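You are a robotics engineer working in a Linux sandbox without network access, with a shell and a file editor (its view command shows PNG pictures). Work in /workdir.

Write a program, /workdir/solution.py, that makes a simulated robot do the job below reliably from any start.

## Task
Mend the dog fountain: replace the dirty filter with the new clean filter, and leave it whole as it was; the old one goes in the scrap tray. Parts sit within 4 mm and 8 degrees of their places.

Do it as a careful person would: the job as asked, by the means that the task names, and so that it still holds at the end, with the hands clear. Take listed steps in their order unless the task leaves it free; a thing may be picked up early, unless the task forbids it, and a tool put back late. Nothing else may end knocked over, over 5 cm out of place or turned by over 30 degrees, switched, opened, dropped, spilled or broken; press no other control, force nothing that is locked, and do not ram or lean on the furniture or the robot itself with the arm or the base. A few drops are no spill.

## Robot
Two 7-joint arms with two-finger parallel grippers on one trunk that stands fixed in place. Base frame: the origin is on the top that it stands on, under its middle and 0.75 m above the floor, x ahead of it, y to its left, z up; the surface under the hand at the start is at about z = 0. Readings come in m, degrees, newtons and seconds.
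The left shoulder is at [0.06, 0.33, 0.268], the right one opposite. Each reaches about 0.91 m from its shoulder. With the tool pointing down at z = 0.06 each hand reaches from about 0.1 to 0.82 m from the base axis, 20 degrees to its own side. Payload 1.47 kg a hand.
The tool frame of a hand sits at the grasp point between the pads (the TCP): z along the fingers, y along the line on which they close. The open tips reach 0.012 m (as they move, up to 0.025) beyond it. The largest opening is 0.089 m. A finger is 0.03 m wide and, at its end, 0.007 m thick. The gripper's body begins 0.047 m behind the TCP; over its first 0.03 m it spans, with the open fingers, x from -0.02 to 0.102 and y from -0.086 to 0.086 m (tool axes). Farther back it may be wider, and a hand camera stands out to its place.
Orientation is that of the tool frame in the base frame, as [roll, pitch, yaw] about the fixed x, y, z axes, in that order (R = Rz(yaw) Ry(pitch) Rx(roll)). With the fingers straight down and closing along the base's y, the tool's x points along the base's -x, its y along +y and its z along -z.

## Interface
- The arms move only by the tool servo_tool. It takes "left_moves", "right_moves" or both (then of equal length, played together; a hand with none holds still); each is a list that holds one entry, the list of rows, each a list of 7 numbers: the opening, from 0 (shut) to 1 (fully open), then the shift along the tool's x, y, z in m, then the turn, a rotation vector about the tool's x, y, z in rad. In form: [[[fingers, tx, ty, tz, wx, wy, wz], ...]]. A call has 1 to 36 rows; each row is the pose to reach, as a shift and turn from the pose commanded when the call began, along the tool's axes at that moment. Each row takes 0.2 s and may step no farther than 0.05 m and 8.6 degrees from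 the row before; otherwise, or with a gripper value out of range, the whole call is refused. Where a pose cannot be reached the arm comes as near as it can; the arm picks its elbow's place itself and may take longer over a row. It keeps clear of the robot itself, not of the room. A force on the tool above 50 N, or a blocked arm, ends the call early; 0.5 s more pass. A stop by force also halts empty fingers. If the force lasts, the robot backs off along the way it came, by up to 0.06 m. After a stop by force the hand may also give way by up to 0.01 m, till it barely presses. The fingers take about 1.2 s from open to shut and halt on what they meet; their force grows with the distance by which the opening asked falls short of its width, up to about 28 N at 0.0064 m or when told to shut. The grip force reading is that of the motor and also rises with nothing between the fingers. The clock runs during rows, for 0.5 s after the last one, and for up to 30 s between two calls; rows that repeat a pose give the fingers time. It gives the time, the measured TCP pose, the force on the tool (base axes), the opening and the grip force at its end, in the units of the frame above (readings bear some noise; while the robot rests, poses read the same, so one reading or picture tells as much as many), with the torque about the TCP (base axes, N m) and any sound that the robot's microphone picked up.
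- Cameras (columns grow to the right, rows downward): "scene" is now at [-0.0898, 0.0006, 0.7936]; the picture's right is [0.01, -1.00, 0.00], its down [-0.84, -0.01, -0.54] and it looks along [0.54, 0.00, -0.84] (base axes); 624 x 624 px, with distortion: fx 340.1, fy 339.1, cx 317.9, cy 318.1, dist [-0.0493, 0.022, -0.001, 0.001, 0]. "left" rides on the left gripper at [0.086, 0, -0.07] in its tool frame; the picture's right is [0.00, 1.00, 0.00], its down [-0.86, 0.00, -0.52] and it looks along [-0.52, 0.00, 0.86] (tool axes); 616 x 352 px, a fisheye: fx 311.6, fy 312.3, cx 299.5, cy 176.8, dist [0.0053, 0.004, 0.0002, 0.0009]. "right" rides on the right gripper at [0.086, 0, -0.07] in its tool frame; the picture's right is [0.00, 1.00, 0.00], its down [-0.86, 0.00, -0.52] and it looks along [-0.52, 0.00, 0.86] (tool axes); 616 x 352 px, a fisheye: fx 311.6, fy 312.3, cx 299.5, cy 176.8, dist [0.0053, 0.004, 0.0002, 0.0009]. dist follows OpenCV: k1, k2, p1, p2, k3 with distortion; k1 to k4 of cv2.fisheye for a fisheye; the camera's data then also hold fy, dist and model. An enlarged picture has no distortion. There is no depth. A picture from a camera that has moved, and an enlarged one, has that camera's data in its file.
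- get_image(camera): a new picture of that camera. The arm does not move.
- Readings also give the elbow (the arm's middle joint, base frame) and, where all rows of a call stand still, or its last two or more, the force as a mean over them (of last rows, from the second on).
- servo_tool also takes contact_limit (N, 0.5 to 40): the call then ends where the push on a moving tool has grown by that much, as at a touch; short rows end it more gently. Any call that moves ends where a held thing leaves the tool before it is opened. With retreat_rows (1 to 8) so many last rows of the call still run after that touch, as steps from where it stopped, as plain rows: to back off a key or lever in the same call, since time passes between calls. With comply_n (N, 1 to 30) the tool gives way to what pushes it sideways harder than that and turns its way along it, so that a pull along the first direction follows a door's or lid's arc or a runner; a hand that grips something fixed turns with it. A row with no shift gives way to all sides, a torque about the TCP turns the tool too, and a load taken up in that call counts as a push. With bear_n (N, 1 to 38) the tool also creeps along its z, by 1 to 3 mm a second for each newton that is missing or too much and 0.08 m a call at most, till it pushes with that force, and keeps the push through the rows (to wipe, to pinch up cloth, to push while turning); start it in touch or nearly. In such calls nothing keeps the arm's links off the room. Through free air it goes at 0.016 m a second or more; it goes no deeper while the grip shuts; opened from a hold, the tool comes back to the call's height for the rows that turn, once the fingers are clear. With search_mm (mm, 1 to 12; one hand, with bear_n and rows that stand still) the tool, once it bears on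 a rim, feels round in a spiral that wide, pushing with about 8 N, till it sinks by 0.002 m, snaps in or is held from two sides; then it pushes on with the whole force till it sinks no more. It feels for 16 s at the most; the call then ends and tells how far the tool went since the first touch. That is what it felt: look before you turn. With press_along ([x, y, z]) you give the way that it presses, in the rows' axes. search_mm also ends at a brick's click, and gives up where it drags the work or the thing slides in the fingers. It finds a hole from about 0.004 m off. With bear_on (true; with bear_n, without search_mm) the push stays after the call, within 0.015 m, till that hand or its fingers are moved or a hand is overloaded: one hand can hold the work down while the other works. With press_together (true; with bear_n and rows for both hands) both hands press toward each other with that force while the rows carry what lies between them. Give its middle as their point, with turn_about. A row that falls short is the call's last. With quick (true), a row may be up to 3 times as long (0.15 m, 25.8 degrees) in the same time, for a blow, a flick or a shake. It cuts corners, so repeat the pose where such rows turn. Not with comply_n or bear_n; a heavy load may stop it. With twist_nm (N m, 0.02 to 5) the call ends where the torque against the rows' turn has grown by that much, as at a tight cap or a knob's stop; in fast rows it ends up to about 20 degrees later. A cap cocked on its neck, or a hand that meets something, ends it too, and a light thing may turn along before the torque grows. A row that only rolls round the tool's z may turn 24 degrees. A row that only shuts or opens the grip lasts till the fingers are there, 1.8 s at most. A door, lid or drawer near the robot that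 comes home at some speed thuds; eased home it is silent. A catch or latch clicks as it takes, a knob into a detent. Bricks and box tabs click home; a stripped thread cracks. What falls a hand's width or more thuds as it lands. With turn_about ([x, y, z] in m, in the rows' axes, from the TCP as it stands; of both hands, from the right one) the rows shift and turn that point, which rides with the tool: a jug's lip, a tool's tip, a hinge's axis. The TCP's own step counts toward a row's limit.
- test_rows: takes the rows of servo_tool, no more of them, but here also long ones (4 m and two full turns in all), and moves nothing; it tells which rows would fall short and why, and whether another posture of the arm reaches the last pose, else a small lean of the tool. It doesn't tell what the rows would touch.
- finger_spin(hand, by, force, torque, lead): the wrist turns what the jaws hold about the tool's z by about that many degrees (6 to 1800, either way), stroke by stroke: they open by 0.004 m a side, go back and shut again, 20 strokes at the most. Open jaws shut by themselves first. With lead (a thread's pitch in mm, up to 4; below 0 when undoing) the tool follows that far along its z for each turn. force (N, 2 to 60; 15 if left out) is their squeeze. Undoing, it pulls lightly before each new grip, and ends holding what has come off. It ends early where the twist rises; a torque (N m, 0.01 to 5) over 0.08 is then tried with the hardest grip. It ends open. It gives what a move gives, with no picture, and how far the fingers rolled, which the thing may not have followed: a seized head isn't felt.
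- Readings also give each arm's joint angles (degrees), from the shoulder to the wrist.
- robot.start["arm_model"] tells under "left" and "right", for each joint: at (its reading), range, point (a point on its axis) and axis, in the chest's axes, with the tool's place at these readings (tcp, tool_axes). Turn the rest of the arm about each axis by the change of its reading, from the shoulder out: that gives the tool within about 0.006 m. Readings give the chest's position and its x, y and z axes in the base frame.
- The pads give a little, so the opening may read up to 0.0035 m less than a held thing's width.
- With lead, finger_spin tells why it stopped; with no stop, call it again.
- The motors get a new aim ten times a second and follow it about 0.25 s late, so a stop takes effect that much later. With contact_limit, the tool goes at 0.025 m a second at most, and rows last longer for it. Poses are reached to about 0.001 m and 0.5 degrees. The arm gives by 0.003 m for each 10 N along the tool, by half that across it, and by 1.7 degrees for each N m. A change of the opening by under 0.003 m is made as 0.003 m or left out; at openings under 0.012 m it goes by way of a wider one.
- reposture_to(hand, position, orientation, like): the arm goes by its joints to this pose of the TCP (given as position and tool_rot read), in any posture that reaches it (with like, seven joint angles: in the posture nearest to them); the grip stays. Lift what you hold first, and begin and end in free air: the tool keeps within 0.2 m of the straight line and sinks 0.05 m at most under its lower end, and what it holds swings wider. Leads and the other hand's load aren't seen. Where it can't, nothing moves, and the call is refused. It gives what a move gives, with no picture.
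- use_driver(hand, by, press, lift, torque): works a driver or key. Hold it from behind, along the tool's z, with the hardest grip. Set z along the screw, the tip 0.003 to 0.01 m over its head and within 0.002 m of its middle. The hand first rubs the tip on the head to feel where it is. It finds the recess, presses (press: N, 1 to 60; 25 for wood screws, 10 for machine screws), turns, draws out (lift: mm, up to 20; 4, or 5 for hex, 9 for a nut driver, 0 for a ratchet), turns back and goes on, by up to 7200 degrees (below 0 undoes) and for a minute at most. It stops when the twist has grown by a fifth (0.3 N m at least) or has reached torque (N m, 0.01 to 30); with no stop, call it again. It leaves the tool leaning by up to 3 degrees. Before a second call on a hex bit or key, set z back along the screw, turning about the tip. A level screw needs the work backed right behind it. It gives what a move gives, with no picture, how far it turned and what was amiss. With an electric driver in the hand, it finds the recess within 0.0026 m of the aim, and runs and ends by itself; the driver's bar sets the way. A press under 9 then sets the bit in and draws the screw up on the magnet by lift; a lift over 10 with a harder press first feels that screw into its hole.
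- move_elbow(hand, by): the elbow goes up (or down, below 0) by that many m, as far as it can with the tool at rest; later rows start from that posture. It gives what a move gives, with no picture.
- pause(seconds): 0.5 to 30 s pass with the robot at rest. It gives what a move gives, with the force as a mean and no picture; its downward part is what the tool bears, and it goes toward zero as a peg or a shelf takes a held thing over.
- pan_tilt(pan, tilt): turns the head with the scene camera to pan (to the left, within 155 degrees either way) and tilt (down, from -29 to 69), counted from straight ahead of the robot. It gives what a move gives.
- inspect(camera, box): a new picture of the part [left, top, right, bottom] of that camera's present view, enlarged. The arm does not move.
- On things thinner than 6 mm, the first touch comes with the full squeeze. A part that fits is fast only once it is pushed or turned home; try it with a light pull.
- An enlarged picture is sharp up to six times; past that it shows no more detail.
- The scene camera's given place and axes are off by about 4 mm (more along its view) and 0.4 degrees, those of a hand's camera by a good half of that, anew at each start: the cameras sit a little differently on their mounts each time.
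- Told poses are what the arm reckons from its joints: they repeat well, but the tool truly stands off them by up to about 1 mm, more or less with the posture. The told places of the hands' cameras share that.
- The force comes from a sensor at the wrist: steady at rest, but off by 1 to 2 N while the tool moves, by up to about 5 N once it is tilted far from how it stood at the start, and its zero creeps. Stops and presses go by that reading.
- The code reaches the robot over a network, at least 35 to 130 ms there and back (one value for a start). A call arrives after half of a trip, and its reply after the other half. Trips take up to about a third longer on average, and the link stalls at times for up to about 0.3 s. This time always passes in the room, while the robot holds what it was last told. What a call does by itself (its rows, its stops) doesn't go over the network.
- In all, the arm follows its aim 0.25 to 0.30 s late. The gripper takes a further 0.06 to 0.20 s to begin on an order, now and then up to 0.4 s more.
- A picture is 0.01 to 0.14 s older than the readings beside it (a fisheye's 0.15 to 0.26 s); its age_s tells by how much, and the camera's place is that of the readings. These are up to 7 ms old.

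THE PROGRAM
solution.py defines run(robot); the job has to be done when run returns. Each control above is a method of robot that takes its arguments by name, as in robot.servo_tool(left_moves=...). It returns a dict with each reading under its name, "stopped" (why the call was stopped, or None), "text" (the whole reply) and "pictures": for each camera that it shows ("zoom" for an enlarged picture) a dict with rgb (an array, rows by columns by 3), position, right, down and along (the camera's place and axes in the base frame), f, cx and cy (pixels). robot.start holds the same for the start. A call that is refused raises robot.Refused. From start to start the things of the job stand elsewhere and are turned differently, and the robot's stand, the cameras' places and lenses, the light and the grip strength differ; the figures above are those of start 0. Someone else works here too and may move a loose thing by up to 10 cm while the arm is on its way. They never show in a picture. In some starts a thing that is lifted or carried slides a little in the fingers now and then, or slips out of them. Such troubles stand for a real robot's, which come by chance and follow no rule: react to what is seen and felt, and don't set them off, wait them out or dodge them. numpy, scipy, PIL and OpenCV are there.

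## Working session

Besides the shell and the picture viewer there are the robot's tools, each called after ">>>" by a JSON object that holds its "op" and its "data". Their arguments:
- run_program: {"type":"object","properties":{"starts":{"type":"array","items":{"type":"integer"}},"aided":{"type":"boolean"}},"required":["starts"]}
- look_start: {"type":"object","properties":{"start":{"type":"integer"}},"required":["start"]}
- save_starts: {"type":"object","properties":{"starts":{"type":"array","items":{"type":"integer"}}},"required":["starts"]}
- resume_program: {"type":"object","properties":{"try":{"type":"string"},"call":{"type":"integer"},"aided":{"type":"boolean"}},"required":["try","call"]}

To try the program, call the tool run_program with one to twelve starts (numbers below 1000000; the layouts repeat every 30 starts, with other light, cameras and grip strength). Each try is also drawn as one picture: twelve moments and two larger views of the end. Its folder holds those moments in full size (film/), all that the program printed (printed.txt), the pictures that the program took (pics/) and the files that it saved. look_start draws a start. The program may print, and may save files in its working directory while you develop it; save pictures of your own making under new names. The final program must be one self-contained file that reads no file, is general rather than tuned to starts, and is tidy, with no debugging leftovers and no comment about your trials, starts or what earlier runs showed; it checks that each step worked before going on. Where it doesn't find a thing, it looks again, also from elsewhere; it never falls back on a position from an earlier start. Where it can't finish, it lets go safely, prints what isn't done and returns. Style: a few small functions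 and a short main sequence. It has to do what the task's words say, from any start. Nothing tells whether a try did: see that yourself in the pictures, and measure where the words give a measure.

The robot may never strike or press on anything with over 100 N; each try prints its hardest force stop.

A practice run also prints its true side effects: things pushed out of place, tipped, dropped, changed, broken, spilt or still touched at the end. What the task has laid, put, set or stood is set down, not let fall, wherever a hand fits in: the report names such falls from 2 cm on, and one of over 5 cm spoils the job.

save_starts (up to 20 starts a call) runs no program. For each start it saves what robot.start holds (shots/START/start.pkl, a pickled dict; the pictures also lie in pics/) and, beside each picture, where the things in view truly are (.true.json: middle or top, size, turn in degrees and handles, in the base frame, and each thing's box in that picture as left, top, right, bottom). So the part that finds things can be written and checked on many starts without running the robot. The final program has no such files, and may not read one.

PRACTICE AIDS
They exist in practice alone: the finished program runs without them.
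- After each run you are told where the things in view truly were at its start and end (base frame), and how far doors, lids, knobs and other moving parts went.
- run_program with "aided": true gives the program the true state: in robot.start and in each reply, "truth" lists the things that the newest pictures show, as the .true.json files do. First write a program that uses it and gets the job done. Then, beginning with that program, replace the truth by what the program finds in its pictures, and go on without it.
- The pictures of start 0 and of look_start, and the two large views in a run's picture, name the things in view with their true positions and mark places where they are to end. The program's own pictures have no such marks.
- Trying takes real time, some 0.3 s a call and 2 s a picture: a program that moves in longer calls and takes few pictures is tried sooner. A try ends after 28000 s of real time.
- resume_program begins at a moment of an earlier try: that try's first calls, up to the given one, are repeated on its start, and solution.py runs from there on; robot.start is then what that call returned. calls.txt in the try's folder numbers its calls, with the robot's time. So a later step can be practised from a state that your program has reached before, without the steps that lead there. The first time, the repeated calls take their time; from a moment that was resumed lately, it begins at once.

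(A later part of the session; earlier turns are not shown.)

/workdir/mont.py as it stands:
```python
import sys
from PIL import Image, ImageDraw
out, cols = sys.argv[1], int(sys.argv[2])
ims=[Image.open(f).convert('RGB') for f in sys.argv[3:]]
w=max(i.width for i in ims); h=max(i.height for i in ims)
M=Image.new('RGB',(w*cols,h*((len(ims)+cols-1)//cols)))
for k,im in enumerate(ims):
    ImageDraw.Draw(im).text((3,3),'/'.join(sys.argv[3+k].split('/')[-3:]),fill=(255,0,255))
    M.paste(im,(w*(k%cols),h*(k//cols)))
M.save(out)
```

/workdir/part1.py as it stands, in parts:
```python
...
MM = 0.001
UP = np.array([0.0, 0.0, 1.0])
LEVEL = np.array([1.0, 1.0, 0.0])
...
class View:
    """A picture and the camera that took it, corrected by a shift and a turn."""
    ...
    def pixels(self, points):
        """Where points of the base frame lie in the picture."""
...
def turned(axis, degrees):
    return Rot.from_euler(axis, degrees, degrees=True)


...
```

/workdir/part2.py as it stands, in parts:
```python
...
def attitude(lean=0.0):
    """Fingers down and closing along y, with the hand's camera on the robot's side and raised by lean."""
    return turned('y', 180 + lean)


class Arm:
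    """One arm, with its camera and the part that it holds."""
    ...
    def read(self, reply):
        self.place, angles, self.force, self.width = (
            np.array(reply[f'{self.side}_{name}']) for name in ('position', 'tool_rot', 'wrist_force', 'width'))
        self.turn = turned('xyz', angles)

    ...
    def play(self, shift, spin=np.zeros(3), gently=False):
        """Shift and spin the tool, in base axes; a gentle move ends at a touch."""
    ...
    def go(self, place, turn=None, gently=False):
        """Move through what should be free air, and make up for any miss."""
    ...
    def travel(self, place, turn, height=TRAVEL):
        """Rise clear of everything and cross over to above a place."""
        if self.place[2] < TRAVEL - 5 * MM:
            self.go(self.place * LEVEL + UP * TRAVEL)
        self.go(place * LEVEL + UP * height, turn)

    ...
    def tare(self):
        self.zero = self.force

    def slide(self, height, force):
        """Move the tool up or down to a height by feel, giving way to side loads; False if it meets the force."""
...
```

```bash
cd /workdir && awk '$1>=800' runs/016_start6/trace.txt | cut -c1-170 | head -n 190 | awk 'NR%2==0'
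```

```text
801 916.6 l [477.4 160.9 145.9] [179.9, -0.1, -180.0] F [0.8, 0.6, 0.0] w 0.0502  
803 918.2 l [477.7 160.9 148.1] [179.8, -0.1, -180.0] F [0.9, 0.5, 0.3] w 0.0502  
805 920.6 l [478.  160.7 230.4] [179.8, -0.1, -180.0] F [0.9, 0.5, 0.3] w 0.0502 G 
807 924.0 l [336.7   0.4 230.7] [180.0, -0.1, -179.8] F [1.0, 0.4, 0.3] w 0.0502 G 
810 926.9 l [336.2  -0.9 221.7] [178.7, -1.1, -179.8] F [1.1, 0.3, 0.5] w 0.0502 G 
813 929.7 l [336.3  -1.2 212.9] [179.3, -0.7, 179.7] F [1.1, 0.7, 0.3] w 0.0502 G 
815 931.3 l [336.2  -1.1 210.7] [179.2, -0.7, 179.7] F [1.0, 0.7, 0.3] w 0.0502  
817 932.9 l [336.   -0.9 208.5] [179.2, -0.7, 179.7] F [1.0, 0.3, 0.6] w 0.0502  
819 934.5 l [336.1  -1.  207.2] [179.2, -0.7, 179.7] F [1.2, 0.4, 0.7] w 0.0502  
821 936.1 l [335.9  -0.8 204.9] [179.2, -0.7, 179.7] F [1.0, 0.4, 0.5] w 0.0502  
823 937.7 l [336.1  -0.8 202.7] [179.2, -0.7, 179.7] F [0.9, 0.2, 0.8] w 0.0502  
825 939.3 l [335.8  -0.5 200.2] [179.2, -0.7, 179.7] F [1.0, 0.5, 0.2] w 0.0502  
827 941.0 l [335.9  -0.7 199.5] [179.2, -0.7, 179.7] F [1.0, 0.6, 0.5] w 0.0502  
829 942.6 l [335.9  -0.5 197.2] [179.2, -0.7, 179.7] F [1.0, 0.3, 0.5] w 0.0502  
831 944.2 l [336.   -0.7 195.2] [179.3, -0.6, 179.7] F [1.1, 0.5, 1.3] w 0.0502  
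833 945.8 l [336.   -0.8 195.1] [179.3, -0.5, 179.8] F [2.0, 1.2, 5.0] w 0.0502  
835 947.4 l [336.2  -0.9 195. ] [179.2, -0.5, 179.8] F [0.8, 2.7, 8.6] w 0.0502  
837 949.0 l [336.1  -0.8 195. ] [179.3, -0.3, 179.8] F [-0.2, 2.7, 12.2] w 0.0502  
839 950.6 l [336.2  -0.8 194.9] [179.3, -0.3, 179.8] F [-1.4, 4.3, 16.0] w 0.0502  
841 952.2 l [336.1  -0.6 194.8] [179.5, -0.1, 179.8] F [-0.9, 3.2, 18.2] w 0.0502  
843 953.8 l [336.1  -0.4 194.7] [179.7, 0.1, 179.8] F [0.3, 2.2, 20.2] w 0.0502  
845 955.4 l [336.2  -0.4 194.5] [179.7, 0.1, 179.8] F [-1.1, 3.3, 24.3] w 0.0502  
847 957.0 l [335.5   0.7 190.6] [179.9, 0.0, 179.7] F [3.2, -1.5, 12.1] w 0.0502  
849 958.5 l [335.5   0.6 190.6] [179.8, -0.1, 179.8] F [2.2, -0.8, 10.1] w 0.0502  
851 960.1 l [335.5   0.6 190.6] [179.7, -0.1, 179.8] F [3.5, -2.3, 6.3] w 0.0502  
853 961.7 l [335.6   0.5 190.6] [179.5, -0.3, 179.8] F [2.5, -0.9, 3.8] w 0.0502  
855 963.3 l [335.5   0.5 190.6] [179.4, -0.3, 179.8] F [3.6, -2.5, -0.1] w 0.0502  
857 964.9 l [335.6   0.4 190.8] [179.2, -0.5, 179.8] F [2.1, -1.0, -4.1] w 0.0502  
859 966.5 l [336.3  -0.4 195.2] [179.3, -0.5, 179.8] F [1.3, 0.2, 0.4] w 0.0502  
861 968.9 l [336.   -0.2 209.6] [179.2, -0.5, 179.8] F [1.0, 0.2, 0.7] w 0.0502 G 
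863 970.5 l [335.9  -0.2 211.7] [179.2, -0.5, 179.8] F [1.1, 0.3, 0.6] w 0.0502  
865 972.1 l [336.   -0.4 213.7] [179.2, -0.5, 179.8] F [0.6, 0.2, 0.3] w 0.0502  
867 973.6 l [335.8  -0.4 215.6] [179.2, -0.5, 179.8] F [0.5, 0.1, 0.2] w 0.0502  
869 975.2 l [335.8  -0.5 217.6] [179.2, -0.5, 179.8] F [0.9, 0.2, 0.5] w 0.0502  
872 977.8 l [339.4  -1.3 212.5] [178.9, -5.5, -179.8] F [1.1, 0.4, 0.3] w 0.0502 G 
874 979.4 l [340.3  -0.4 210. ] [178.9, -5.5, -179.8] F [1.2, 0.6, 0.3] w 0.0502  
876 981.0 l [340.3  -0.4 208.8] [178.9, -5.5, -179.8] F [1.0, 0.5, 0.1] w 0.0502  
878 982.6 l [340.1  -0.3 206.7] [178.9, -5.5, -179.8] F [1.2, 0.6, 0.2] w 0.0502  
880 984.2 l [340.1  -0.  204.4] [178.9, -5.5, -179.8] F [1.2, 0.3, 0.3] w 0.0502  
882 985.8 l [340.2  -0.3 202.2] [178.9, -5.5, -179.8] F [1.0, 0.3, 0.4] w 0.0502  
884 987.3 l [340.    0.1 199.8] [178.9, -5.5, -179.8] F [1.0, 0.4, -0.3] w 0.0502  
886 988.9 l [340.1  -0.  198.7] [178.9, -5.5, -179.8] F [1.2, 0.4, 0.2] w 0.0502  
888 990.6 l [340.    0.1 196.3] [178.9, -5.5, -179.8] F [1.1, 0.3, 0.2] w 0.0502  
890 992.2 l [339.8   0.2 194.8] [178.9, -5.5, -179.8] F [1.0, 0.2, 1.2] w 0.0502  
892 993.8 l [339.9  -0.  194.8] [178.9, -5.6, -179.8] F [0.0, 1.7, 5.1] w 0.0502  
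894 995.4 l [340.1   0.1 194.6] [178.9, -5.5, -179.8] F [0.5, 2.5, 8.2] w 0.0502  
896 997.0 l [340.2   0.2 194.6] [179.1, -5.5, -179.9] F [-0.1, 1.6, 11.6] w 0.0502  
898 998.5 l [340.5  -0.2 193.8] [179.1, -5.5, -179.9] F [-0.4, 2.4, 12.8] w 0.0502  
900 1000.1 l [341.2  -0.  193.1] [179.0, -5.7, -179.8] F [0.3, 0.7, 13.8] w 0.0502  
902 1001.7 l [340.5   0.  190.5] [179.1, -5.6, -179.8] F [0.5, 0.3, 13.6] w 0.0502  
904 1003.3 l [340.7  -0.1 189.8] [179.1, -5.6, -179.9] F [-0.8, 1.6, 17.2] w 0.0502  
906 1004.9 l [340.7  -0.1 189.5] [179.1, -5.6, -179.9] F [-1.2, 2.6, 19.1] w 0.0502  
908 1006.5 l [340.9   0.  189.2] [179.3, -5.5, -179.9] F [-0.6, 1.9, 21.7] w 0.0502  
910 1008.1 l [341.1   0.  188.9] [179.4, -5.3, -179.8] F [0.2, 2.2, 23.3] w 0.0502  
912 1009.7 l [340.9   0.3 188.8] [179.6, -5.1, -179.8] F [7.2, -5.8, 8.0] w 0.0502  
914 1011.2 l [341.1   0.1 188.8] [179.2, -5.4, -179.8] F [4.0, -3.2, 3.3] w 0.0502  
916 1012.9 l [341.1   0.  188.9] [178.9, -5.6, -179.8] F [3.2, -2.2, 1.2] w 0.0502  
918 1014.8 l [340.4   0.5 188.2] [178.4, -5.5, -179.8] F [1.2, 0.5, 0.1] w 0.07  
920 1018.0 l [340.2   0.6 238.3] [178.4, -5.5, -179.8] F [1.1, 0.3, -0.1] w 0.0  
922 1021.0 l [335.6   0.2 211.6] [-179.9, -0.1, -179.8] F [0.9, 0.2, 0.3] w 0.0  
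924 1022.6 l [335.5   0.3 209.4] [-179.9, -0.1, -179.8] F [0.9, 0.1, 0.1] w 0.0  
926 1024.3 l [335.6   0.1 208.4] [-179.9, -0.1, -179.8] F [0.9, 0.3, 0.4] w 0.0  
928 1025.9 l [335.7  -0.1 208.2] [-179.9, -0.1, -179.8] F [0.0, 1.2, 5.0] w 0.0  
930 1027.5 l [335.8   0.  208.2] [-179.8, -0.2, -179.8] F [-1.0, 0.8, 8.2] w 0.0  
932 1029.1 l [335.7  -0.1 208.2] [-179.7, -0.1, -179.8] F [-0.4, 1.6, 11.6] w 0.0  
934 1030.7 l [335.7  -0.1 208.1] [-179.6, -0.1, -179.8] F [-1.2, 1.1, 14.7] w 0.0  
936 1032.3 l [334.5  -0.2 207.8] [-179.5, -0.1, -179.9] F [-2.1, 1.5, 17.0] w 0.0  
938 1033.9 l [332.5  -0.2 206.5] [-179.5, -0.3, -179.9] F [-5.0, 2.3, 19.0] w 0.0  
940 1035.5 l [331.1  -0.1 205.5] [-179.3, 0.0, -179.9] F [-4.0, 2.3, 21.2] w 0.0  
942 1037.1 l [330.9  -0.2 205.4] [-179.3, 0.3, -179.9] F [-3.3, 3.2, 24.3] w 0.0  
944 1038.6 l [330.7   0.2 205.3] [-179.0, 0.5, -179.9] F [-1.5, 1.4, 25.2] w 0.0  
946 1040.2 l [330.4   0.2 205.3] [-178.9, 0.7, -179.8] F [-0.8, 2.3, 28.2] w 0.0  
948 1042.0 l [330.1   0.6 201.8] [-179.1, 0.6, -179.9] F [0.1, 0.8, 1.5] w 0.0  ['heard: snap', 'stopped in row 1 (left hand): the force on the tool passed its limit at 5
950 1043.6 l [330.2   0.2 201.8] [-179.0, 0.6, -179.8] F [-0.3, 1.4, 5.0] w 0.0  
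952 1045.2 l [330.3   0.2 201.7] [-179.0, 0.6, -179.8] F [-1.7, 3.1, 9.0] w 0.0  
954 1046.8 l [330.2   0.3 201.7] [-178.8, 0.8, -179.8] F [-0.8, 2.2, 11.3] w 0.0  
956 1048.5 l [330.1   0.3 201.7] [-178.6, 0.9, -179.8] F [-0.2, 1.6, 14.0] w 0.0  
958 1050.1 l [330.2   0.3 201.6] [-178.6, 0.9, -179.8] F [-1.1, 3.1, 18.0] w 0.0  
960 1051.7 l [330.1   0.4 201.6] [-178.3, 1.0, -179.8] F [-0.2, 2.0, 20.5] w 0.0  
962 1053.2 l [330.1   0.5 201.6] [-178.2, 1.0, -179.8] F [-1.2, 1.4, 23.6] w 0.0  
964 1054.8 l [330.1   0.5 201.6] [-178.1, 1.1, -179.8] F [0.0, 1.8, 26.8] w 0.0  
966 1056.4 l [330.1   0.4 201.6] [-178.0, 1.1, -179.8] F [-1.2, 3.5, 30.5] w 0.0  
968 1058.0 l [330.    0.5 201.5] [-177.8, 1.3, -179.8] F [-0.4, 2.3, 32.6] w 0.0  
970 1059.6 l [330.    0.6 201.5] [-177.6, 1.3, -179.8] F [-1.3, 2.0, 35.7] w 0.0  
972 1061.2 l [330.    0.6 201.5] [-177.5, 1.4, -179.8] F [-0.5, 2.9, 38.4] w 0.0  
974 1062.8 l [329.6   1.1 201.7] [-177.6, 1.5, -179.9] F [6.4, -7.6, 16.9] w 0.0  
976 1064.4 l [328.7   2.6 201.8] [-178.4, 1.2, -179.9] F [3.9, -3.3, 7.2] w 0.0  
978 1066.0 l [327.8   3.6 202. ] [-178.9, 0.8, -179.9] F [1.8, -1.2, 2.9] w 0.0  
980 1068.0 l [327.8   4.1 202.3] [-179.0, 0.8, -179.8] F [1.0, 1.3, 2.5] w 0.0195  
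982 1070.2 l [327.9   4.  252.3] [-179.0, 0.7, -179.9] F [0.8, 0.1, 0.4] w 0.0201 G 
985 1075.5 l [375.1 301.1 270.5] [-180.0, -25.0, -179.5] F [1.9, 0.4, -0.5] w 0.0888  
987 1077.1 r [ 376.  -299.1  269.6] [180.0, -24.8, 179.8] F [0.0, 0.0, 0.2] w 0.0888  
```

```bash
cd /workdir && cat > t_search.py <<'EOF'

def run(robot):
    np.set_printoptions(linewidth=200, suppress=True, precision=1)
    a = Arm(robot, 'left'); a.opening = 0.0
    c = np.array([0.3355, 0.0006, 0.0])
    a.travel(c, attitude())
    def truth():
        r = robot.get_image(camera='left')
        t = {t['name']: t for t in r['truth']}
        return [(k[:9], np.array(t[k]['centre']) * 1000, t[k]['tilt']) for k in ('spout head', 'dog fountain') if k in t]
    for dx, dy in [(0, 0), (1.5, 0), (0, -1.5), (-2, 0), (0, 2.5), (2.5, -2.5)]:
        a.go(c + [dx * MM, dy * MM, 0.198], gently=True)
        t0 = robot.servo_tool(left_moves=[[[0.0, 0, 0, 0, 0, 0, 0]]])['time']
        r = robot.servo_tool(left_moves=[[[0.0, 0, 0, 0, 0, 0, 0]] * 3], bear_n=12, search_mm=4)
        a.read(r)
        print((dx, dy), f"{r['time'] - t0:.1f}s", a.place * 1000, r['left_tool_rot'], a.force, '|', r['stopped'], '|', [l[:400] for l in r['text'].split('\n') if not l.startswith(('left_', 'right_', 'time', 'chest', 'head'))][:3])
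        print('   ', truth())
        a.zero = np.array([1.0, 0.4, 0.4])
        a.slide(0.200, 14)
        print('   up', a.place * 1000, a.force, truth())
EOF
cat part1.py part2.py t_search.py > solution.py; python -c "import solution"
```

```text
(no output)
```

>>> {"op": "resume_program", "data": {"try": "runs/016_start6", "call": 803, "aided": true}}

```text
start 6: the program ran to its end; ended at 1057 s after 100 calls; force stops 1, the hardest at 50 N; side effects: fountain head is still touched; picture: runs/020_start6/film.png
truly, at the start (base frame, m): clean filter middle [0.373, 0.256, 0.019], turned -88.0 degrees; drinking dish middle [0.336, 0.0, 0.114], turned -90.0 degrees; spout tube middle [0.336, 0.0, 0.144], turned -90.0 degrees; spout head middle [0.336, 0.0, 0.166], turned -90.0 degrees; fountain scrap top [0.436, -0.36, 0.01], turned -90.0 degrees; dog fountain middle [0.336, 0.0, 0.077], turned -90.0 degrees; grey work board middle [0.366, 0.0, 0.003], turned -90.0 degrees
truly, at the end (base frame, m): drinking dish middle [0.337, 0.0, 0.114], turned -120.0 degrees; spout tube middle [0.337, 0.001, 0.144], turned -94.0 degrees; spout head middle [0.337, 0.001, 0.182], turned -93.0 degrees; dirty filter middle [0.436, -0.361, 0.023], turned -90.0 degrees; fountain scrap top [0.436, -0.36, 0.01], turned -90.0 degrees; dog fountain middle [0.337, 0.001, 0.077], turned -90.0 degrees; grey work board middle [0.366, 0.0, 0.003], turned -90.0 degrees; scrap tray middle [0.436, -0.36, 0.019], turned -90.0 degrees; yellow t-shirt middle [0.692, -0.009, 0.032], its own corners (two of the hem, then the upper outer ends) [[0.771, -0.005, 0.001], [0.699, -0.013, 0.001], [0.643, 0.089, 0.001], [0.747, -0.086, 0.001]], the middle of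 its top edge [0.608, 0.013, 0.005], 21% lying open; dog fountain leaflet middle [0.75, -0.357, 0.133], turned -92.0 degrees
array([339.,   0., 181.]), 11), ('dog fount', array([337.,   1.,  77.]), 0)]
(0, -1.5) 10.7s [333.6   0.6 190.1] [-179.9, 1.0, 179.5] [0.7 0.3 0.9] | stopped in row 3 (left hand): it sank and bears again, or is held from two sides; the commanded pose is now the measured one | ["left joints allow a turn about the tool's z of: [50.0, -300.0]", 'the left tool went since the first touch: [-0.0023, 0.0021, -0.0066]', 'stops so far: 1, the hardest at 50 N']
    [('spout hea', array([334.,   1., 171.]), 15), ('dog fount', array([337.,   1.,  77.]), 0)]
   up [333.7   0.1 200. ] [0.9 0.4 0.4] [('spout hea', array([334.,   0., 181.]), 15), ('dog fount', array([337.,   1.,  77.]), 0)]
(-2, 0) 11.4s [331.2   0.1 189.8] [179.3, 1.1, 179.8] [0.7 1.4 0.9] | stopped in row 3 (left hand): it sank and bears again, or is held from two sides; the commanded pose is now the measured one | ["left joints allow a turn about the tool's z of: [50.0, -300.0]", 'the left tool went since the first touch: [-0.002, 0.0006, -0.0045]', 'stops so far: 1, the hardest at 50 N']
    [('spout hea', array([332.,   1., 171.]), 26), ('dog fount', array([337.,   0.,  77.]), 0)]
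   up [331.1  -0.5 200.3] [0.7 0.2 0.3] [('spout hea', array([332.,   0., 182.]), 26), ('dog fount', array([337.,   0.,  77.]), 0)]
(0, 2.5) 10.2s [335.4   0.3 189.7] [179.5, 1.4, 178.0] [1.2 0.3 1.2] | stopped in row 3 (left hand): it sank and bears again, or is held from two sides; the commanded pose is now the measured one | ["left joints allow a turn about the tool's z of: [40.0, -300.0]", 'the left tool went since the first touch: [-0.0003, -0.003, -0.0078]', 'stops so far: 1, the hardest at 50 N']
    [('spout hea', array([336.,   1., 171.]), 6), ('dog fount', array([337.,   1.,  77.]), 0)]
   up [335.6  -0.2 200.3] [0.9 0.1 0.2] [('spout hea', array([336.,   0., 182.]), 6), ('dog fount', array([337.,   1.,  77.]), 0)]
(2.5, -2.5) 12.0s [336.2   0.8 189.8] [-179.9, 1.3, 177.4] [ 0.9 -0.3  1.1] | stopped in row 3 (left hand): it sank and bears again, or is held from two sides; the commanded pose is now the measured one | ["left joints allow a turn about the tool's z of: [40.0, -300.0]", 'the left tool went since the first touch: [-0.0016, 0.0024, -0.0051]', 'stops so far: 1, the hardest at 50 N']
    [('spout hea', array([337.,   1., 172.]), 2), ('dog fount', array([337.,   1.,  77.]), 0)]
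   up [336.3   0.5 200.7] [0.8 0.2 0.3] [('spout hea', array([337.,   1., 182.]), 2), ('dog fount', array([337.,   1.,  77.]), 0)]
```

```bash
cd /workdir && cat runs/020_start6/printed.txt | cut -c1-420 | head -n 8
```

```text
(0, 0) 10.1s [338.3  -0.1 190.2] [179.1, -0.7, 179.9] [0.1 0.7 1.6] | stopped in row 3 (left hand): it sank and bears again, or is held from two sides; the commanded pose is now the measured one | ["left joints allow a turn about the tool's z of: [40.0, -300.0]", 'the left tool went since the first touch: [0.0022, -0.0002, -0.0043]', 'stops so far: 1, the hardest at 50 N']
    [('spout hea', array([338.,   1., 171.]), 5), ('dog fount', array([337.,   1.,  77.]), 0)]
   up [338.7  -0.1 200.3] [1.1 0.6 0.2] [('spout hea', array([338.,   0., 181.]), 5), ('dog fount', array([337.,   1.,  77.]), 0)]
(1.5, 0) 8.4s [339.5   0.7 190.3] [-180.0, -0.9, 179.0] [ 0.9 -0.2  0.3] | stopped in row 3 (left hand): it sank and bears again, or is held from two sides; the commanded pose is now the measured one | ["left joints allow a turn about the tool's z of: [40.0, -300.0]", 'the left tool went since the first touch: [0.0016, 0.0007, -0.003]', 'stops so far: 1, the hardest at 50 N']
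    [('spout hea', array([339.,   1., 171.]), 11), ('dog fount', array([337.,   1.,  77.]), 0)]
   up [339.2   0.2 200.5] [1.  0.3 0.4] [('spout hea', array([339.,   0., 181.]), 11), ('dog fount', array([337.,   1.,  77.]), 0)]
(0, -1.5) 10.7s [333.6   0.6 190.1] [-179.9, 1.0, 179.5] [0.7 0.3 0.9] | stopped in row 3 (left hand): it sank and bears again, or is held from two sides; the commanded pose is now the measured one | ["left joints allow a turn about the tool's z of: [50.0, -300.0]", 'the left tool went since the first touch: [-0.0023, 0.0021, -0.0066]', 'stops so far: 1, the hardest at 50 N']
    [('spout hea', array([334.,   1., 171.]), 15), ('dog fount', array([337.,   1.,  77.]), 0)]
```

```bash
cd /workdir && cat > t_look.py <<'EOF'

def run(robot):
    a = Arm(robot, 'left'); a.opening = 0.0
    b = Arm(robot, 'right')
    c = np.array([0.3355, 0.0006, 0.0])
    a.travel(c, attitude())
    a.go(c + UP * 0.205, gently=True)
    turn = turned('x', 50) * turned('z', 90) * attitude()
    print(turn.as_matrix(), turn.apply([-0.52, 0, 0.86]), turn.apply([0.086, 0, -0.07]))
    for ang in (60,):
        turn = turned('x', ang) * turned('z', 90) * attitude()
        look = turn.apply([-0.52, 0, 0.86]); eye = turn.apply([0.086, 0, -0.07])
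        place = c + UP * 0.17 - look * 0.2 - eye
        print(place, look)
        b.travel(place, turn, 0.27)
        b.go(place, turn, gently=True)
    r = robot.get_image(camera='right')
    r = robot.inspect(camera='right', box=[240, 125, 360, 225])
EOF
cat part1.py part2.py t_look.py > solution.py; python - <<'EOF'
from solution import *
for ang in (50,60):
  for z in (90,-90):
    turn = turned('x', ang) * turned('z', z) * attitude()
    look = turn.apply([-0.52, 0, 0.86]); eye = turn.apply([0.086, 0, -0.07])
    print(ang, z, look.round(2), eye.round(3), (np.array([0.3355,0,0.17]) - look*0.2 - eye).round(3))
EOF
```

```text
50 90 [ 0.    0.99 -0.15] [-0.    -0.109 -0.021] [ 0.336 -0.09   0.222]
50 -90 [ 0.    0.32 -0.95] [-0.     0.002  0.111] [ 0.336 -0.067  0.249]
60 90 [0.   1.   0.02] [-0.    -0.104 -0.039] [ 0.336 -0.097  0.205]
60 -90 [ 0.    0.48 -0.88] [-0.    -0.018  0.109] [ 0.336 -0.079  0.237]
```

```bash
cd /workdir && sed -i 's/for ang in (60,)/for ang in (55,)/; s/look \* 0.2 - eye/look * 0.26 - eye/; s/box=\[240, 125, 360, 225\]/box=[245, 125, 355, 225]/' t_look.py && cat part1.py part2.py t_look.py > solution.py
```

```text
(no output)
```

>>> {"op": "resume_program", "data": {"try": "runs/016_start6", "call": 803, "aided": true}}

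```text
start 6: the program crashed; ended at 931 s after 8 calls; force stops 0; side effects: fountain head is still touched; picture: runs/021_start6/film.png
truly, at the start (base frame, m): clean filter middle [0.373, 0.256, 0.019], turned -88.0 degrees; drinking dish middle [0.336, 0.0, 0.114], turned -90.0 degrees; spout tube middle [0.336, 0.0, 0.144], turned -90.0 degrees; spout head middle [0.336, 0.0, 0.166], turned -90.0 degrees; fountain scrap top [0.436, -0.36, 0.01], turned -90.0 degrees; dog fountain middle [0.336, 0.0, 0.077], turned -90.0 degrees; grey work board middle [0.366, 0.0, 0.003], turned -90.0 degrees
truly, at the end (base frame, m): drinking dish middle [0.337, 0.0, 0.114], turned -120.0 degrees; spout tube middle [0.337, 0.001, 0.144], turned -94.0 degrees; spout head middle [0.335, 0.001, 0.186], turned -90.0 degrees; dirty filter middle [0.436, -0.361, 0.023], turned -90.0 degrees; fountain scrap top [0.436, -0.36, 0.01], turned -90.0 degrees; dog fountain middle [0.337, 0.001, 0.077], turned -90.0 degrees; grey work board middle [0.366, 0.0, 0.003], turned -90.0 degrees; scrap tray middle [0.436, -0.36, 0.019], turned -90.0 degrees; yellow t-shirt middle [0.692, -0.009, 0.032], its own corners (two of the hem, then the upper outer ends) [[0.771, -0.005, 0.001], [0.699, -0.013, 0.001], [0.643, 0.089, 0.001], [0.747, -0.086, 0.001]], the middle of its top edge [0.608, 0.013, 0.005], 21% lying open
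[[-1.66533454e-16 -1.00000000e+00  5.55111512e-17]
 [-6.42787610e-01  1.66533454e-16  7.66044443e-01]
 [-7.66044443e-01  5.55111512e-17 -6.42787610e-01]] [ 1.34336986e-16  9.93047778e-01 -1.54454234e-01] [-1.82076576e-17 -1.08902845e-01 -2.08846894e-02]
[ 0.3355     -0.15344171  0.21779906] [-2.60902411e-17  1.00273050e+00 -6.73166722e-02]
Traceback (most recent call last):
  File "solution.py", line 655, in run
    b.travel(place, turn, 0.27)
    ~~~~~~~~^^^^^^^^^^^^^^^^^^^
  File "solution.py", line 293, in travel
    self.go(place * LEVEL + UP * height, turn)
    ~~~~~~~^^^^^^^^^^^^^^^^^^^^^^^^^^^^^^^^^^^
  File "solution.py", line 287, in go
    raise Trouble(f'the {self.side} hand cannot get to {np.round(place, 2)}')
<run_path>.Trouble: the right hand cannot get to [ 0.34 -0.15  0.27]
```

```bash
cd /workdir && cat > t_look.py <<'EOF'

def run(robot):
    a = Arm(robot, 'left'); a.opening = 0.0
    a.travel(np.array([0.4, 0.12, 0]), attitude(), 0.3)
    a.go(np.array([0.36, 0.05, 0.45]), turned('x', -85) * attitude())
    r = robot.get_image(camera='scene')
    v = View(r['pictures']['scene'])
    u, w = v.pixels(a.place + a.turn.apply([0, 0, 0.02]))
    r = robot.inspect(camera='scene', box=[int(u - 40), int(w - 40), int(u + 40), int(w + 40)])
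    a.go(np.array([0.36, 0.05, 0.45]), turned('z', -40) * turned('x', -105) * attitude())
    u, w = v.pixels(a.place + a.turn.apply([0, 0, 0.02]))
    r = robot.inspect(camera='scene', box=[int(u - 40), int(w - 40), int(u + 40), int(w + 40)])
EOF
cat part1.py part2.py t_look.py > solution.py
```

```text
(no output)
```

>>> {"op": "resume_program", "data": {"try": "runs/016_start6", "call": 803}}

```text
start 6: the program ran to its end; ended at 931 s after 11 calls; force stops 0; side effects: fountain head is still touched; picture: runs/022_start6/film.png
truly, at the start (base frame, m): clean filter middle [0.373, 0.256, 0.019], turned -88.0 degrees; drinking dish middle [0.336, 0.0, 0.114], turned -90.0 degrees; spout tube middle [0.336, 0.0, 0.144], turned -90.0 degrees; spout head middle [0.336, 0.0, 0.166], turned -90.0 degrees; fountain scrap top [0.436, -0.36, 0.01], turned -90.0 degrees; dog fountain middle [0.336, 0.0, 0.077], turned -90.0 degrees; grey work board middle [0.366, 0.0, 0.003], turned -90.0 degrees
truly, at the end (base frame, m): drinking dish middle [0.337, 0.0, 0.114], turned -120.0 degrees; spout tube middle [0.337, 0.001, 0.144], turned -94.0 degrees; spout head middle [0.348, 0.036, 0.455], turned 50.0 degrees; dirty filter middle [0.436, -0.361, 0.023], turned -90.0 degrees; fountain scrap top [0.436, -0.36, 0.01], turned -90.0 degrees; scrap tray middle [0.436, -0.36, 0.019], turned -90.0 degrees; dog fountain middle [0.337, 0.001, 0.077], turned -90.0 degrees; grey work board middle [0.366, 0.0, 0.003], turned -90.0 degrees; dog fountain leaflet middle [0.75, -0.357, 0.133], turned -92.0 degrees
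```

```bash
cd /workdir && ls runs/022_start6/pics; python mont.py pics/v.png 2 runs/022_start6/pics/*zoom*.png
```

```text
871_scene.json
871_scene.png
872_zoom.json
872_zoom.png
875_zoom.json
875_zoom.png
```

View /workdir/pics/v.png

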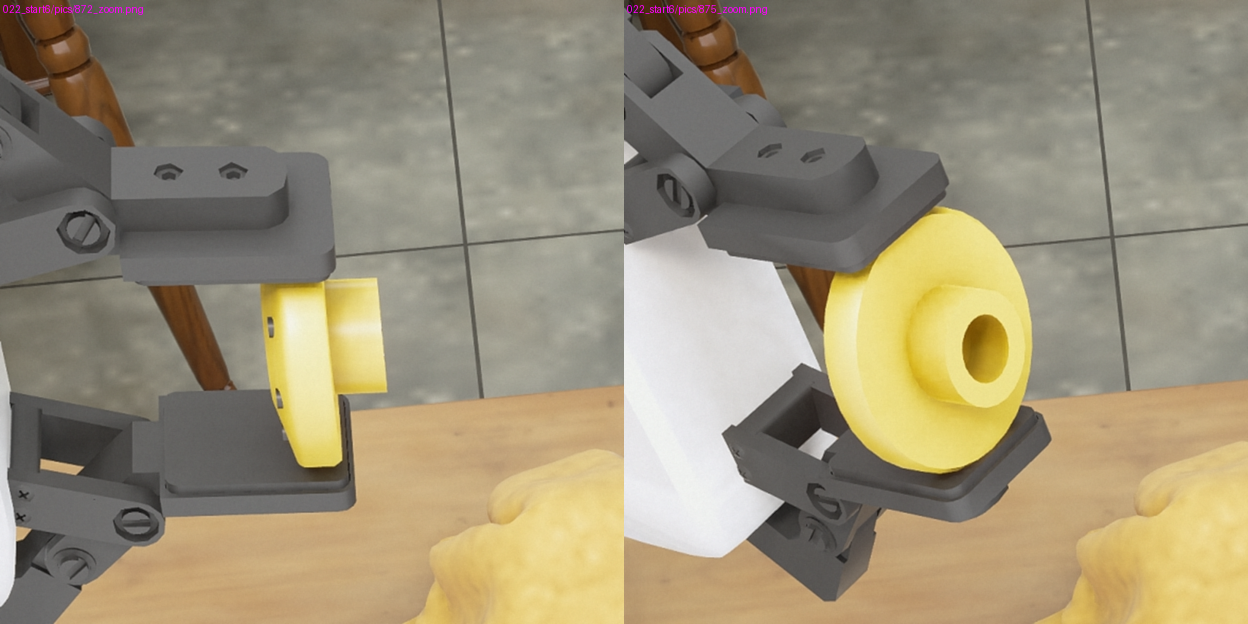

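```bash
cd /workdir && for r in runs/016_start1 runs/016_start6; do echo $r; grep -n -B3 -A1 "snap\|limit at" $r/trace.txt | cut -c1-150; done | head -n 70; grep -h -i "snap\|limit at" runs/014_*/printed.txt runs/012_*/printed.txt | cut -c1-200 | head -n 40
```

```text
runs/016_start1
504-568 656.7 l [337.6  -0.9 186.5] [179.9, 0.0, 179.9] F [-1.6, -0.5, 7.8] w 0.05  
505-569 657.4 l [337.7  -1.1 186.4] [180.0, 0.0, 179.9] F [-2.2, 0.1, 9.8] w 0.05  
506-570 658.2 l [337.4  -1.1 186.2] [179.9, 0.0, 180.0] F [-1.2, 0.8, 11.8] w 0.05  
507:571 659.0 l [337.1  -1.  185.3] [179.8, 0.0, 180.0] F [-2.0, 1.9, 12.6] w 0.05  ['heard: snap']
508-572 659.8 l [337.1  -1.1 185.3] [179.8, 0.0, 180.0] F [-1.6, 2.4, 14.8] w 0.05  
runs/016_start6
138-156 196.3 l [335.4   0.4 164.9] [-179.9, 0.2, 180.0] F [2.1, -1.6, 0.9] w 0.0241  
139-157 197.3 l [335.4   0.3 165.2] [-180.0, 0.2, 180.0] F [1.4, -1.8, -0.6] w 0.0241 G ['stopped in row 2 (left hand): the force on the tool changed 
140-158 198.2 l [335.    1.1 166.1] [-180.0, 0.1, 180.0] F [1.3, -1.1, 1.2] w 0.0241  
141:159 199.9 l [335.1   0.9 167.1] [179.9, 0.1, 180.0] F [0.2, 0.3, 0.4] w 0.0241  ['stopped in row 1 (right hand): the force on the tool passed its 
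142-160 200.7 l [334.9   1.  168.3] [179.9, 0.1, 180.0] F [0.6, 0.4, 0.3] w 0.0241  
--
640-715 827.8 l [337.3   0.5 158.2] [-179.1, -0.2, 179.8] F [-1.6, 2.5, 20.3] w 0.0241  
641-716 828.6 l [337.3   0.5 158.1] [-179.0, -0.1, 179.9] F [-0.6, 2.8, 22.0] w 0.0241  
642-717 829.4 l [337.3   0.5 158.1] [-179.0, -0.1, 179.9] F [-0.5, 2.7, 21.9] w 0.0241  
643:718 830.2 l [337.1   0.8 157.1] [-179.0, -0.1, 179.8] F [-1.3, 0.9, 21.9] w 0.0241  ['heard: snap']
644-719 831.0 l [337.1   0.9 157.1] [-179.0, -0.2, 179.8] F [-0.9, 0.8, 23.5] w 0.0241  
--
862-945 1039.4 l [330.4   0.2 205.4] [-179.0, 0.7, -179.8] F [-0.3, 1.7, 26.3] w 0.0  
863-946 1040.2 l [330.4   0.2 205.3] [-178.9, 0.7, -179.8] F [-0.8, 2.3, 28.2] w 0.0  
864-947 1041.0 l [330.4   0.2 205.3] [-178.9, 0.7, -179.8] F [-1.3, 2.8, 29.8] w 0.0  
865:948 1042.0 l [330.1   0.6 201.8] [-179.1, 0.6, -179.9] F [0.1, 0.8, 1.5] w 0.0  ['heard: snap', 'stopped in row 1 (left hand): the force on the to
866-949 1042.8 l [330.2   0.3 201.8] [-179.0, 0.6, -179.8] F [0.2, 0.6, 2.7] w 0.0  
  DRIVE -1 0.0:0/0/3 -0.1:-1/1/4 -0.4:-1/0/5 -0.7:-1/1/6 -0.9:0/0/7 -1.7:0/0/7 -2.0:-2/0/8 -2.3:-1/1/10 -2.5:-1/1/12 -2.6:-1/0/12 -2.8:-2/0/13 -3.2:-2/1/15 -3.4:-1/2/16 -3.9:-1/2/18 -4.0:-2/1/18 -4.2:
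  DRIVE -1 0.0:-1/0/3 0.0:-1/1/5 -0.1:0/0/5 -0.2:-2/2/8 -0.2:-1/1/9 -0.2:-2/2/11 -0.2:-2/1/12 -0.2:0/1/13 -0.2:-1/2/15 -0.3:-1/1/16 -0.4:-1/1/16 -4.8:1/0/11 -4.8:0/1/13 -4.9:0/0/14 -5.3:-1/2/16 -5.5:-
  DRIVE -1 -0.2:0/0/1 -0.1:1/0/2 -0.5:1/-1/4 -1.2:0/1/6 -1.3:0/0/6 -1.6:0/0/7 -2.7:-1/0/8 -2.7:-1/1/10 -3.1:-1/1/11 -3.2:0/0/10 -3.2:0/1/12 -3.4:0/1/14 -3.7:0/1/15 -4.2:-1/2/17 -4.3:-1/2/18 -4.7:-2/1/
  DRIVE -1 0.0:-1/0/3 0.0:-1/-1/4 -0.2:0/1/6 -0.3:-1/0/6 -0.3:-2/0/8 -0.3:-1/1/9 -0.3:-1/2/11 -0.5:-1/2/13 -4.1:1/-2/8 -4.4:-1/1/10 -4.4:-1/0/10 -4.5:-1/0/12 -4.9:-1/2/14 -5.2:-1/2/15 -5.4:-1/2/17 -5.
  DRIVE -1 -0.9:0/0/0 -1.3:0/0/1 -1.3:0/0/3 -1.7:0/0/4 -2.3:-1/0/5 -2.7:-1/0/6 -2.9:0/1/7 -3.1:0/0/7 -3.5:0/1/9 -3.9:-1/1/10 -4.4:-2/1/12 -4.5:-2/0/13 -5.1:-2/2/14 -5.1:-1/1/14 -6.7:0/1/13 -7.7:0/1/13
  DRIVE -1 0.0:0/0/2 0.0:-1/1/5 -0.1:-2/2/7 -2.3:0/0/4 -2.4:1/1/4 -3.1:0/1/5 -3.4:0/0/7 -3.4:0/0/7 -3.7:0/1/9 -4.2:-1/2/11 -4.5:-1/2/12 -4.8:-1/0/13 -5.3:-2/1/14 -5.4:0/2/15 -6.9:1/-1/12 -8.4:0/1/13['
  DRIVE -1 0.0:0/0/2 0.0:0/0/4 0.2:-1/1/6 0.0:-1/1/8 0.1:-2/0/10 0.0:-1/1/12 0.0:-2/2/14 -0.1:-2/1/15 -0.1:-2/1/17 -0.2:-1/2/18 -0.5:-1/1/18 -0.6:-2/0/20 -0.6:-2/1/21 -0.6:-2/2/23 -0.7:-2/0/25 -0.7:-1
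  DRIVE -1 0.1:0/0/2 0.0:-1/0/4 0.0:-2/1/6 0.0:-1/2/8 -0.1:-1/1/10 -0.2:-1/1/11 -0.3:-1/1/11 -4.1:0/-2/6 -4.6:0/1/9 -4.8:-1/1/10 -5.1:-1/0/11 -5.9:-2/2/12 -5.9:-2/0/14 -6.1:0/1/14 -8.2:-1/0/12 -8.5:0/
  DRIVE -1 0.1:0/0/2 0.1:0/1/5 -0.6:-1/0/5 -1.0:0/0/6 -1.3:-2/1/8 -1.6:-1/1/9 -1.7:-1/1/10 -1.9:-1/2/11 -3.2:-2/1/12 -3.3:-1/2/12 -3.4:0/1/15 -3.4:0/1/14 -3.7:0/2/16 -3.9:-1/2/18 -4.0:-2/2/20 -4.2:-1/
  DRIVE -1 0.0:0/-1/2 0.0:-1/0/5 0.0:-2/2/7 0.0:-2/3/9 -0.1:-1/1/10 -0.1:-2/1/12 -0.1:-2/2/14 -0.1:-1/0/15 -0.1:-1/1/17 -0.1:-2/2/19 -0.1:0/2/20 -0.1:-1/1/21 -0.1:-2/2/23 -0.2:-2/2/25 -0.3:-1/2/26 -0.
217.6 l [0.3352, 0.0995, 0.1848] [179.5, 0.0, -179.7] F [-4.8, 9.0, 23.5] w 0.05 gf 27.0  ['heard: snap']
258.7 l [0.3358, 0.1001, 0.1576] [-180.0, -0.3, 180.0] F [-9.6, 5.3, 24.0] w 0.024 gf 27.7  ['heard: snap']
229.9 l [0.3352, 0.0497, 0.1847] [179.8, -0.1, -179.9] F [-5.7, 9.9, 24.1] w 0.0499 gf 27.5  ['heard: snap']
220.2 l [0.3361, -0.0003, 0.1845] [179.6, 0.0, -179.9] F [-7.0, 9.7, 22.3] w 0.05 gf 27.4  ['heard: snap']
228.6 l [0.3368, 0.0498, 0.1845] [179.8, -0.2, 180.0] F [-8.0, 9.8, 24.2] w 0.0499 gf 27.7  ['heard: snap']
```

```bash
cd /workdir && cat runs/016_start1/debug.txt | grep -v "sight" | cut -c1-200 | tail -n 42
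```

```text
[194 235s]   hold hair strainer #25 moved [0.4 0.  0. ] 1.0deg m 0.68 err [0.5 0.7 0.7] tt 0
[197 244s]   hold hair strainer #26 moved [0.1 0.  0.2] 0.5deg m 0.72 err [-0.2  0.2  0.7] tt 1
[209 256s]   slide r 37.3 4 False [ 518.1 -160.5   41.6] load [ 0.3 -0.7  5. ] foot 6.3
[214 260s] MOVE right dirty filter scrap
[246 299s]   slide r 198.9 14 True [343.   -0.1 199.5] load [-0.1  0.2 -0.7] foot 156.6
[254 307s]   hold dirty filter #33 moved [ 0.2  0.5 -0.3] 2.0deg m 0.55 err [ 0.1  0.9 -0.4] tt 0
[257 316s]   hold dirty filter #34 moved [ 0.1 -0.2  1.2] 0.8deg m 0.55 err [-0.6  1.1  0.9] tt 1
[268 328s]   slide r 48.0 4 False [ 442.4 -359.5   52.5] load [-1.4 -0.5  6.4] foot 10.5
[277 336s] MOVE left clean filter fit
[309 377s]   slide l 158.7 14 True [421.6 391.  159.5] load [-0.5  0.2 -1. ] foot 117.3
[314 384s]   hold clean filter #41 moved [-0.   0.2  0.3] 0.3deg m 0.76 err [2.2 0.1 0.7] tt 0
[314 384s]   stem #41 [337.1   0.1] axis [337.3  -1.4] [('drin', np.float64(0.28), np.float64(105.0)), ('bowl', np.float64(0.48), np.float64(6.8))] [0.336, -0.001, 0.077]
[316 387s]   hold clean filter #42 moved [ 0.6  0.2 -0. ] 0.1deg m 0.80 err [2.3 0.6 1. ] tt 0
[326 396s]   slide l 185.9 7 True [344.2  -0.8 184.8] load [ 0.3 -0.1  0.2] foot 142.9
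[339 410s]   slide l 104.4 6 True [344.9  -0.7 103.5] load [ 0.4 -0.2  0.2] foot 61.6
[347 416s]   slide l 93.9 6 False [344.7  -0.8  98.5] load [-0.7  1.7  6.1] foot 56.6
[352 420s] MOVE right hair strainer fit
[384 464s]   slide r 150.6 14 True [ 517.1 -160.2  151.3] load [-0.1  0.  -0.4] foot 116.7
[389 469s]   hold hair strainer #48 moved [0.1 0.2 0.1] 0.5deg m 0.61 err [0.1 0.4 0.4] tt 0
[389 469s]   stem #48 [335.7  -0.1] axis [337.   -1.2] [('drin', np.float64(0.42), np.float64(106.5)), ('bowl', np.float64(0.54), np.float64(8.9))] [0.336, -0.001, 0.077]
[392 474s]   hold hair strainer #49 moved [-0.2  0.1  0. ] 0.4deg m 0.75 err [ 0.1  0.4 -0.1] tt 0
[400 481s]   slide r 178.4 7 True [342.9  -1.3 178.1] load [-0.2 -0.1 -0.4] foot 143.7
[412 492s]   slide r 122.9 6 True [342.5  -1.  122.8] load [-0.1 -0.1  0.2] foot 88.4
[422 500s]   slide r 112.4 6 False [342.8  -0.5 116.5] load [-1.7 -2.6  8.4] foot 82.0
[428 505s] MOVE right drinking dish fit
[458 545s]   slide r 147.3 14 True [ 301.9 -200.2  147.4] load [-0.8 -0.1 -1.8] foot 116.0
[462 550s]   hold drinking dish #55 moved [ 0.5  1.5 -4.9] 0.4deg m 0.82 err [-0.5  1.1 -0.3] tt 0
[462 550s]   stem #55 [335.6   0.4] axis [337.   -1.2] [('drin', np.float64(0.16), np.float64(102.9)), ('bowl', np.float64(0.26), np.float64(4.7))] [0.336, -0.001, 0.077]
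[465 554s]   hold drinking dish #56 moved [ 0.2 -0.5 -0.4] 0.2deg m 0.83 err [-0.1  1.  -1. ] tt 0
[474 562s]   slide r 180.7 7 True [335.6  -0.2 180.6] load [0.2 0.  0.1] foot 143.9
[486 573s]   slide r 147.2 6 True [335.4  -0.5 146.5] load [ 0.1 -0.2  0. ] foot 109.8
[495 580s]   slide r 136.7 6 False [336.3  -0.2 140. ] load [-1.6 -2.1  7.2] foot 103.3
[500 584s] MOVE left spout head fit
[530 624s]   slide l 177.3 14 True [334.  201.2 178. ] load [-0.1  0.  -0.1] foot 147.2
[535 630s]   hold spout head #62 moved [ 0.   0.1 -0.1] 0.4deg m 0.90 err [ 0.3 -0.2  0.7] tt 1
[535 630s]   stem #62 [337.1   0.1] axis [335.4  -0.4] [('drin', np.float64(0.82), np.float64(103.0))] [0.336, -0.001, 0.077]
[537 632s]   hold spout head #63 moved [ 0.3 -0.5  0.1] 0.1deg m 0.88 err [ 0.7 -0.5  0.1] tt 0
[547 640s]   slide l 205.3 7 True [337.8  -0.5 204.2] load [-1.2 -0.8  0.4] foot 173.4
[560 650s]   slide l 191.8 24 True [337.3  -0.6 191.7] load [-0.2 -0.3  0. ] foot 160.9
[571 659s]   ! l [337.1  -1.  185.3] ['heard: snap']
[577 664s]   slide l 181.3 24 False [337.1  -1.  185.3] load [-1.5  2.8 24.4] foot 154.5
[617 698s]   slide l 197.8 38 False [336.9   0.4 201.5] load [-2.6  2.7 38.3] foot None
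```

```bash
cd /workdir && cat > t_probe.py <<'EOF'

def run(robot):
    import pickle
    np.set_printoptions(linewidth=200, suppress=True, precision=1)
    read = Arm.read
    def rd(s, r):
        read(s, r); s.torque = np.array(r[s.side + '_ft_torque']); s.text = r['text']
    Arm.read = rd
    a = Arm(robot, 'left'); a.opening = 0.0
    c = np.array([0.3365, 0.0004, 0.0])
    a.travel(c, attitude())
    def truth():
        r = robot.get_image(camera='left')
        t = {t['name']: t for t in r['truth']}
        return [(k[:9], np.array(t[k]['centre']) * 1000, t[k]['tilt']) for k in ('spout head', 'dog fountain') if k in t]
    out = []
    for dx in (0, -0.8, 0.8, -1.6, 1.6, 3):
        for dy in (0, -0.8, 0.8, -1.6, 1.6, -3):
            for _ in range(2): a.go(c + [dx * MM, dy * MM, 0.198], attitude())
            a.play(np.zeros(3)); a.tare(); t0 = a.torque
            rec = []
            for i in range(14):
                a.play(-UP * MM)
                F, T = a.force - a.zero, a.torque - t0
                rec.append(np.r_[a.place * 1000, F, T * 1000])
                if F[2] > 7 or a.place[2] < 0.1915: break
            r = np.array([T[2] * 0 + (-0.031 * F[0] - T[1]) / F[2], (-0.031 * F[1] + T[0]) / F[2]]) * 1000
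            print((dx, dy), a.place * 1000, 'F', F, 'T', T * 1000, 'IN' if a.place[2] < 0.193 else ('r', r))
            out.append(rec)
            a.go(a.place * LEVEL + UP * 0.199)
        print(truth())
    print(a.text)
    pickle.dump(out, open('probe.pkl', 'wb'))
EOF
cat part1.py part2.py t_probe.py > solution.py
```

```text
(no output)
```

>>> {"op": "resume_program", "data": {"try": "runs/016_start6", "call": 803, "aided": true}}

```text
start 6: the program ran to its end; ended at 1328 s after 502 calls; force stops 0; side effects: fountain head is still touched; picture: runs/023_start6/film.png
truly, at the start (base frame, m): clean filter middle [0.373, 0.256, 0.019], turned -88.0 degrees; drinking dish middle [0.336, 0.0, 0.114], turned -90.0 degrees; spout tube middle [0.336, 0.0, 0.144], turned -90.0 degrees; spout head middle [0.336, 0.0, 0.166], turned -90.0 degrees; fountain scrap top [0.436, -0.36, 0.01], turned -90.0 degrees; dog fountain middle [0.336, 0.0, 0.077], turned -90.0 degrees; grey work board middle [0.366, 0.0, 0.003], turned -90.0 degrees
truly, at the end (base frame, m): drinking dish middle [0.337, -0.001, 0.114], turned -120.0 degrees; spout tube middle [0.338, 0.0, 0.144], turned -94.0 degrees; spout head middle [0.339, -0.003, 0.179], turned -90.0 degrees; dirty filter middle [0.436, -0.361, 0.023], turned -90.0 degrees; fountain scrap top [0.437, -0.36, 0.01], turned -90.0 degrees; dog fountain middle [0.338, 0.0, 0.077], turned -90.0 degrees; grey work board middle [0.367, 0.0, 0.003], turned -90.0 degrees; scrap tray middle [0.437, -0.36, 0.019], turned -90.0 degrees; yellow t-shirt middle [0.692, -0.009, 0.032], its own corners (two of the hem, then the upper outer ends) [[0.771, -0.005, 0.001], [0.699, -0.013, 0.001],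 [0.643, 0.089, 0.001], [0.747, -0.086, 0.001]], the middle of its top edge [0.608, 0.013, 0.005], 21% lying open; dog fountain leaflet middle [0.75, -0.357, 0.133], turned -92.0 degrees
1 195.2] F [-2.4  2.6  8.9] T [170.  50.  30.] ('r', array([ 2.7, 10. ]))
(-1.6, 1.6) [334.7   1.5 195. ] F [-2.   2.8  8.2] T [30. 40.  0.] ('r', array([ 2.7, -6.9]))
(-1.6, -3) [334.6  -2.9 195.2] F [-2.2  2.6  8.5] T [160.  40.  10.] ('r', array([3.3, 9.3]))
[('spout hea', array([334.,  -3., 179.]), 1), ('dog fount', array([337.,   0.,  77.]), 0)]
(1.6, 0) [338.3   0.3 194.6] F [-2.6  3.1  8.1] T [ 90.  70. -20.] ('r', array([ 1.3, -0.8]))
(1.6, -0.8) [337.9  -0.6 194.4] F [-2.2  2.9  8.5] T [120. 100. -20.] ('r', array([-3.7,  3.5]))
(1.6, 0.8) [338.3   0.3 194.2] F [-2.4  2.5  8.3] T [ 80.  60. -10.] ('r', array([1.7, 0.3]))
(1.6, -1.6) [338.4  -1.4 195. ] F [-2.2  2.7  8.6] T [140.  80.  20.] ('r', array([-1.4,  6.5]))
(1.6, 1.6) [338.5   1.8 195.1] F [-2.   2.6  8. ] T [ 30.  70. -20.] ('r', array([-1. , -6.3]))
(1.6, -3) [338.8  -2.3 195.1] F [-0.5  2.5 10. ] T [170.  70.   0.] ('r', array([-5.4,  9.3]))
[('spout hea', array([338.,  -2., 179.]), 2), ('dog fount', array([337.,   0.,  77.]), 0)]
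(3, 0) [340.1   0.6 194.9] F [-2.2  2.9  8.8] T [ 70.  80. -20.] ('r', array([-1.3, -2.3]))
(3, -0.8) [340.1  -0.9 195.1] F [-1.7  0.9  7.8] T [ 40. 120.  20.] ('r', array([-8.6,  1.6]))
(3, 0.8) [339.6   0.7 194.6] F [-1.6  2.7  8.6] T [ 50. 120. -30.] ('r', array([-8.2, -3.9]))
(3, -1.6) [339.9  -1.  194.9] F [-2.   2.8  8.5] T [100. 110. -10.] ('r', array([-5.6,  1.6]))
(3, 1.6) [340.    2.5 194.8] F [-2.4  3.3  8.6] T [ 20.  90. -20.] ('r', array([-1.8, -9.6]))
(3, -3) [339.4  -3.5 195.2] F [-1.9  2.5  8.6] T [90. 40. 20.] ('r', array([2.2, 1.5]))
[('spout hea', array([339.,  -3., 179.]), 3), ('dog fount', array([338.,   0.,  77.]), 0)]
time: 1328.2
left_position: [0.3392, -0.0034, 0.1977]
left_tool_rot: [180.0, 0.2, 179.9]
left_wrist_force: [1.1, 0.3, 0.3]
left_ft_torque: [-0.03, 0.13, 0.03]
left_width: 0.0502
left_gripper_force: 27.4
left_joint angles: [62.3, -4.8, -11.9, 127.4, -1.4, 57.2, -128.9]
left_elbow: [0.082, 0.3119, 0.5639]
right_position: [0.3761, -0.3, 0.2698]
right_tool_rot: [-180.0, -24.8, 179.8]
right_wrist_force: [0.1, -0.2, 0.2]
right_ft_torque: [0.0, -0.01, 0.01]
right_width: 0.0888
right_gripper_force: 0.1
right_joint angles: [91.7, -41.9, -67.8, 117.3, -23.9, 103.3, -143.2]
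right_elbow: [0.114, -0.51, 0.4991]
left joints allow a turn about the tool's z of: [40.0, -300.0]
chest position: [0.0, -0.0, 0.268]
chest axes: [[1.0, 0.0, 0.0], [0.0, 1.0, 0.0], [0.0, 0.0, 1.0]]
head pan, tilt: [-8.3, 58.4]
stops so far: 1, the hardest at 50 N
```

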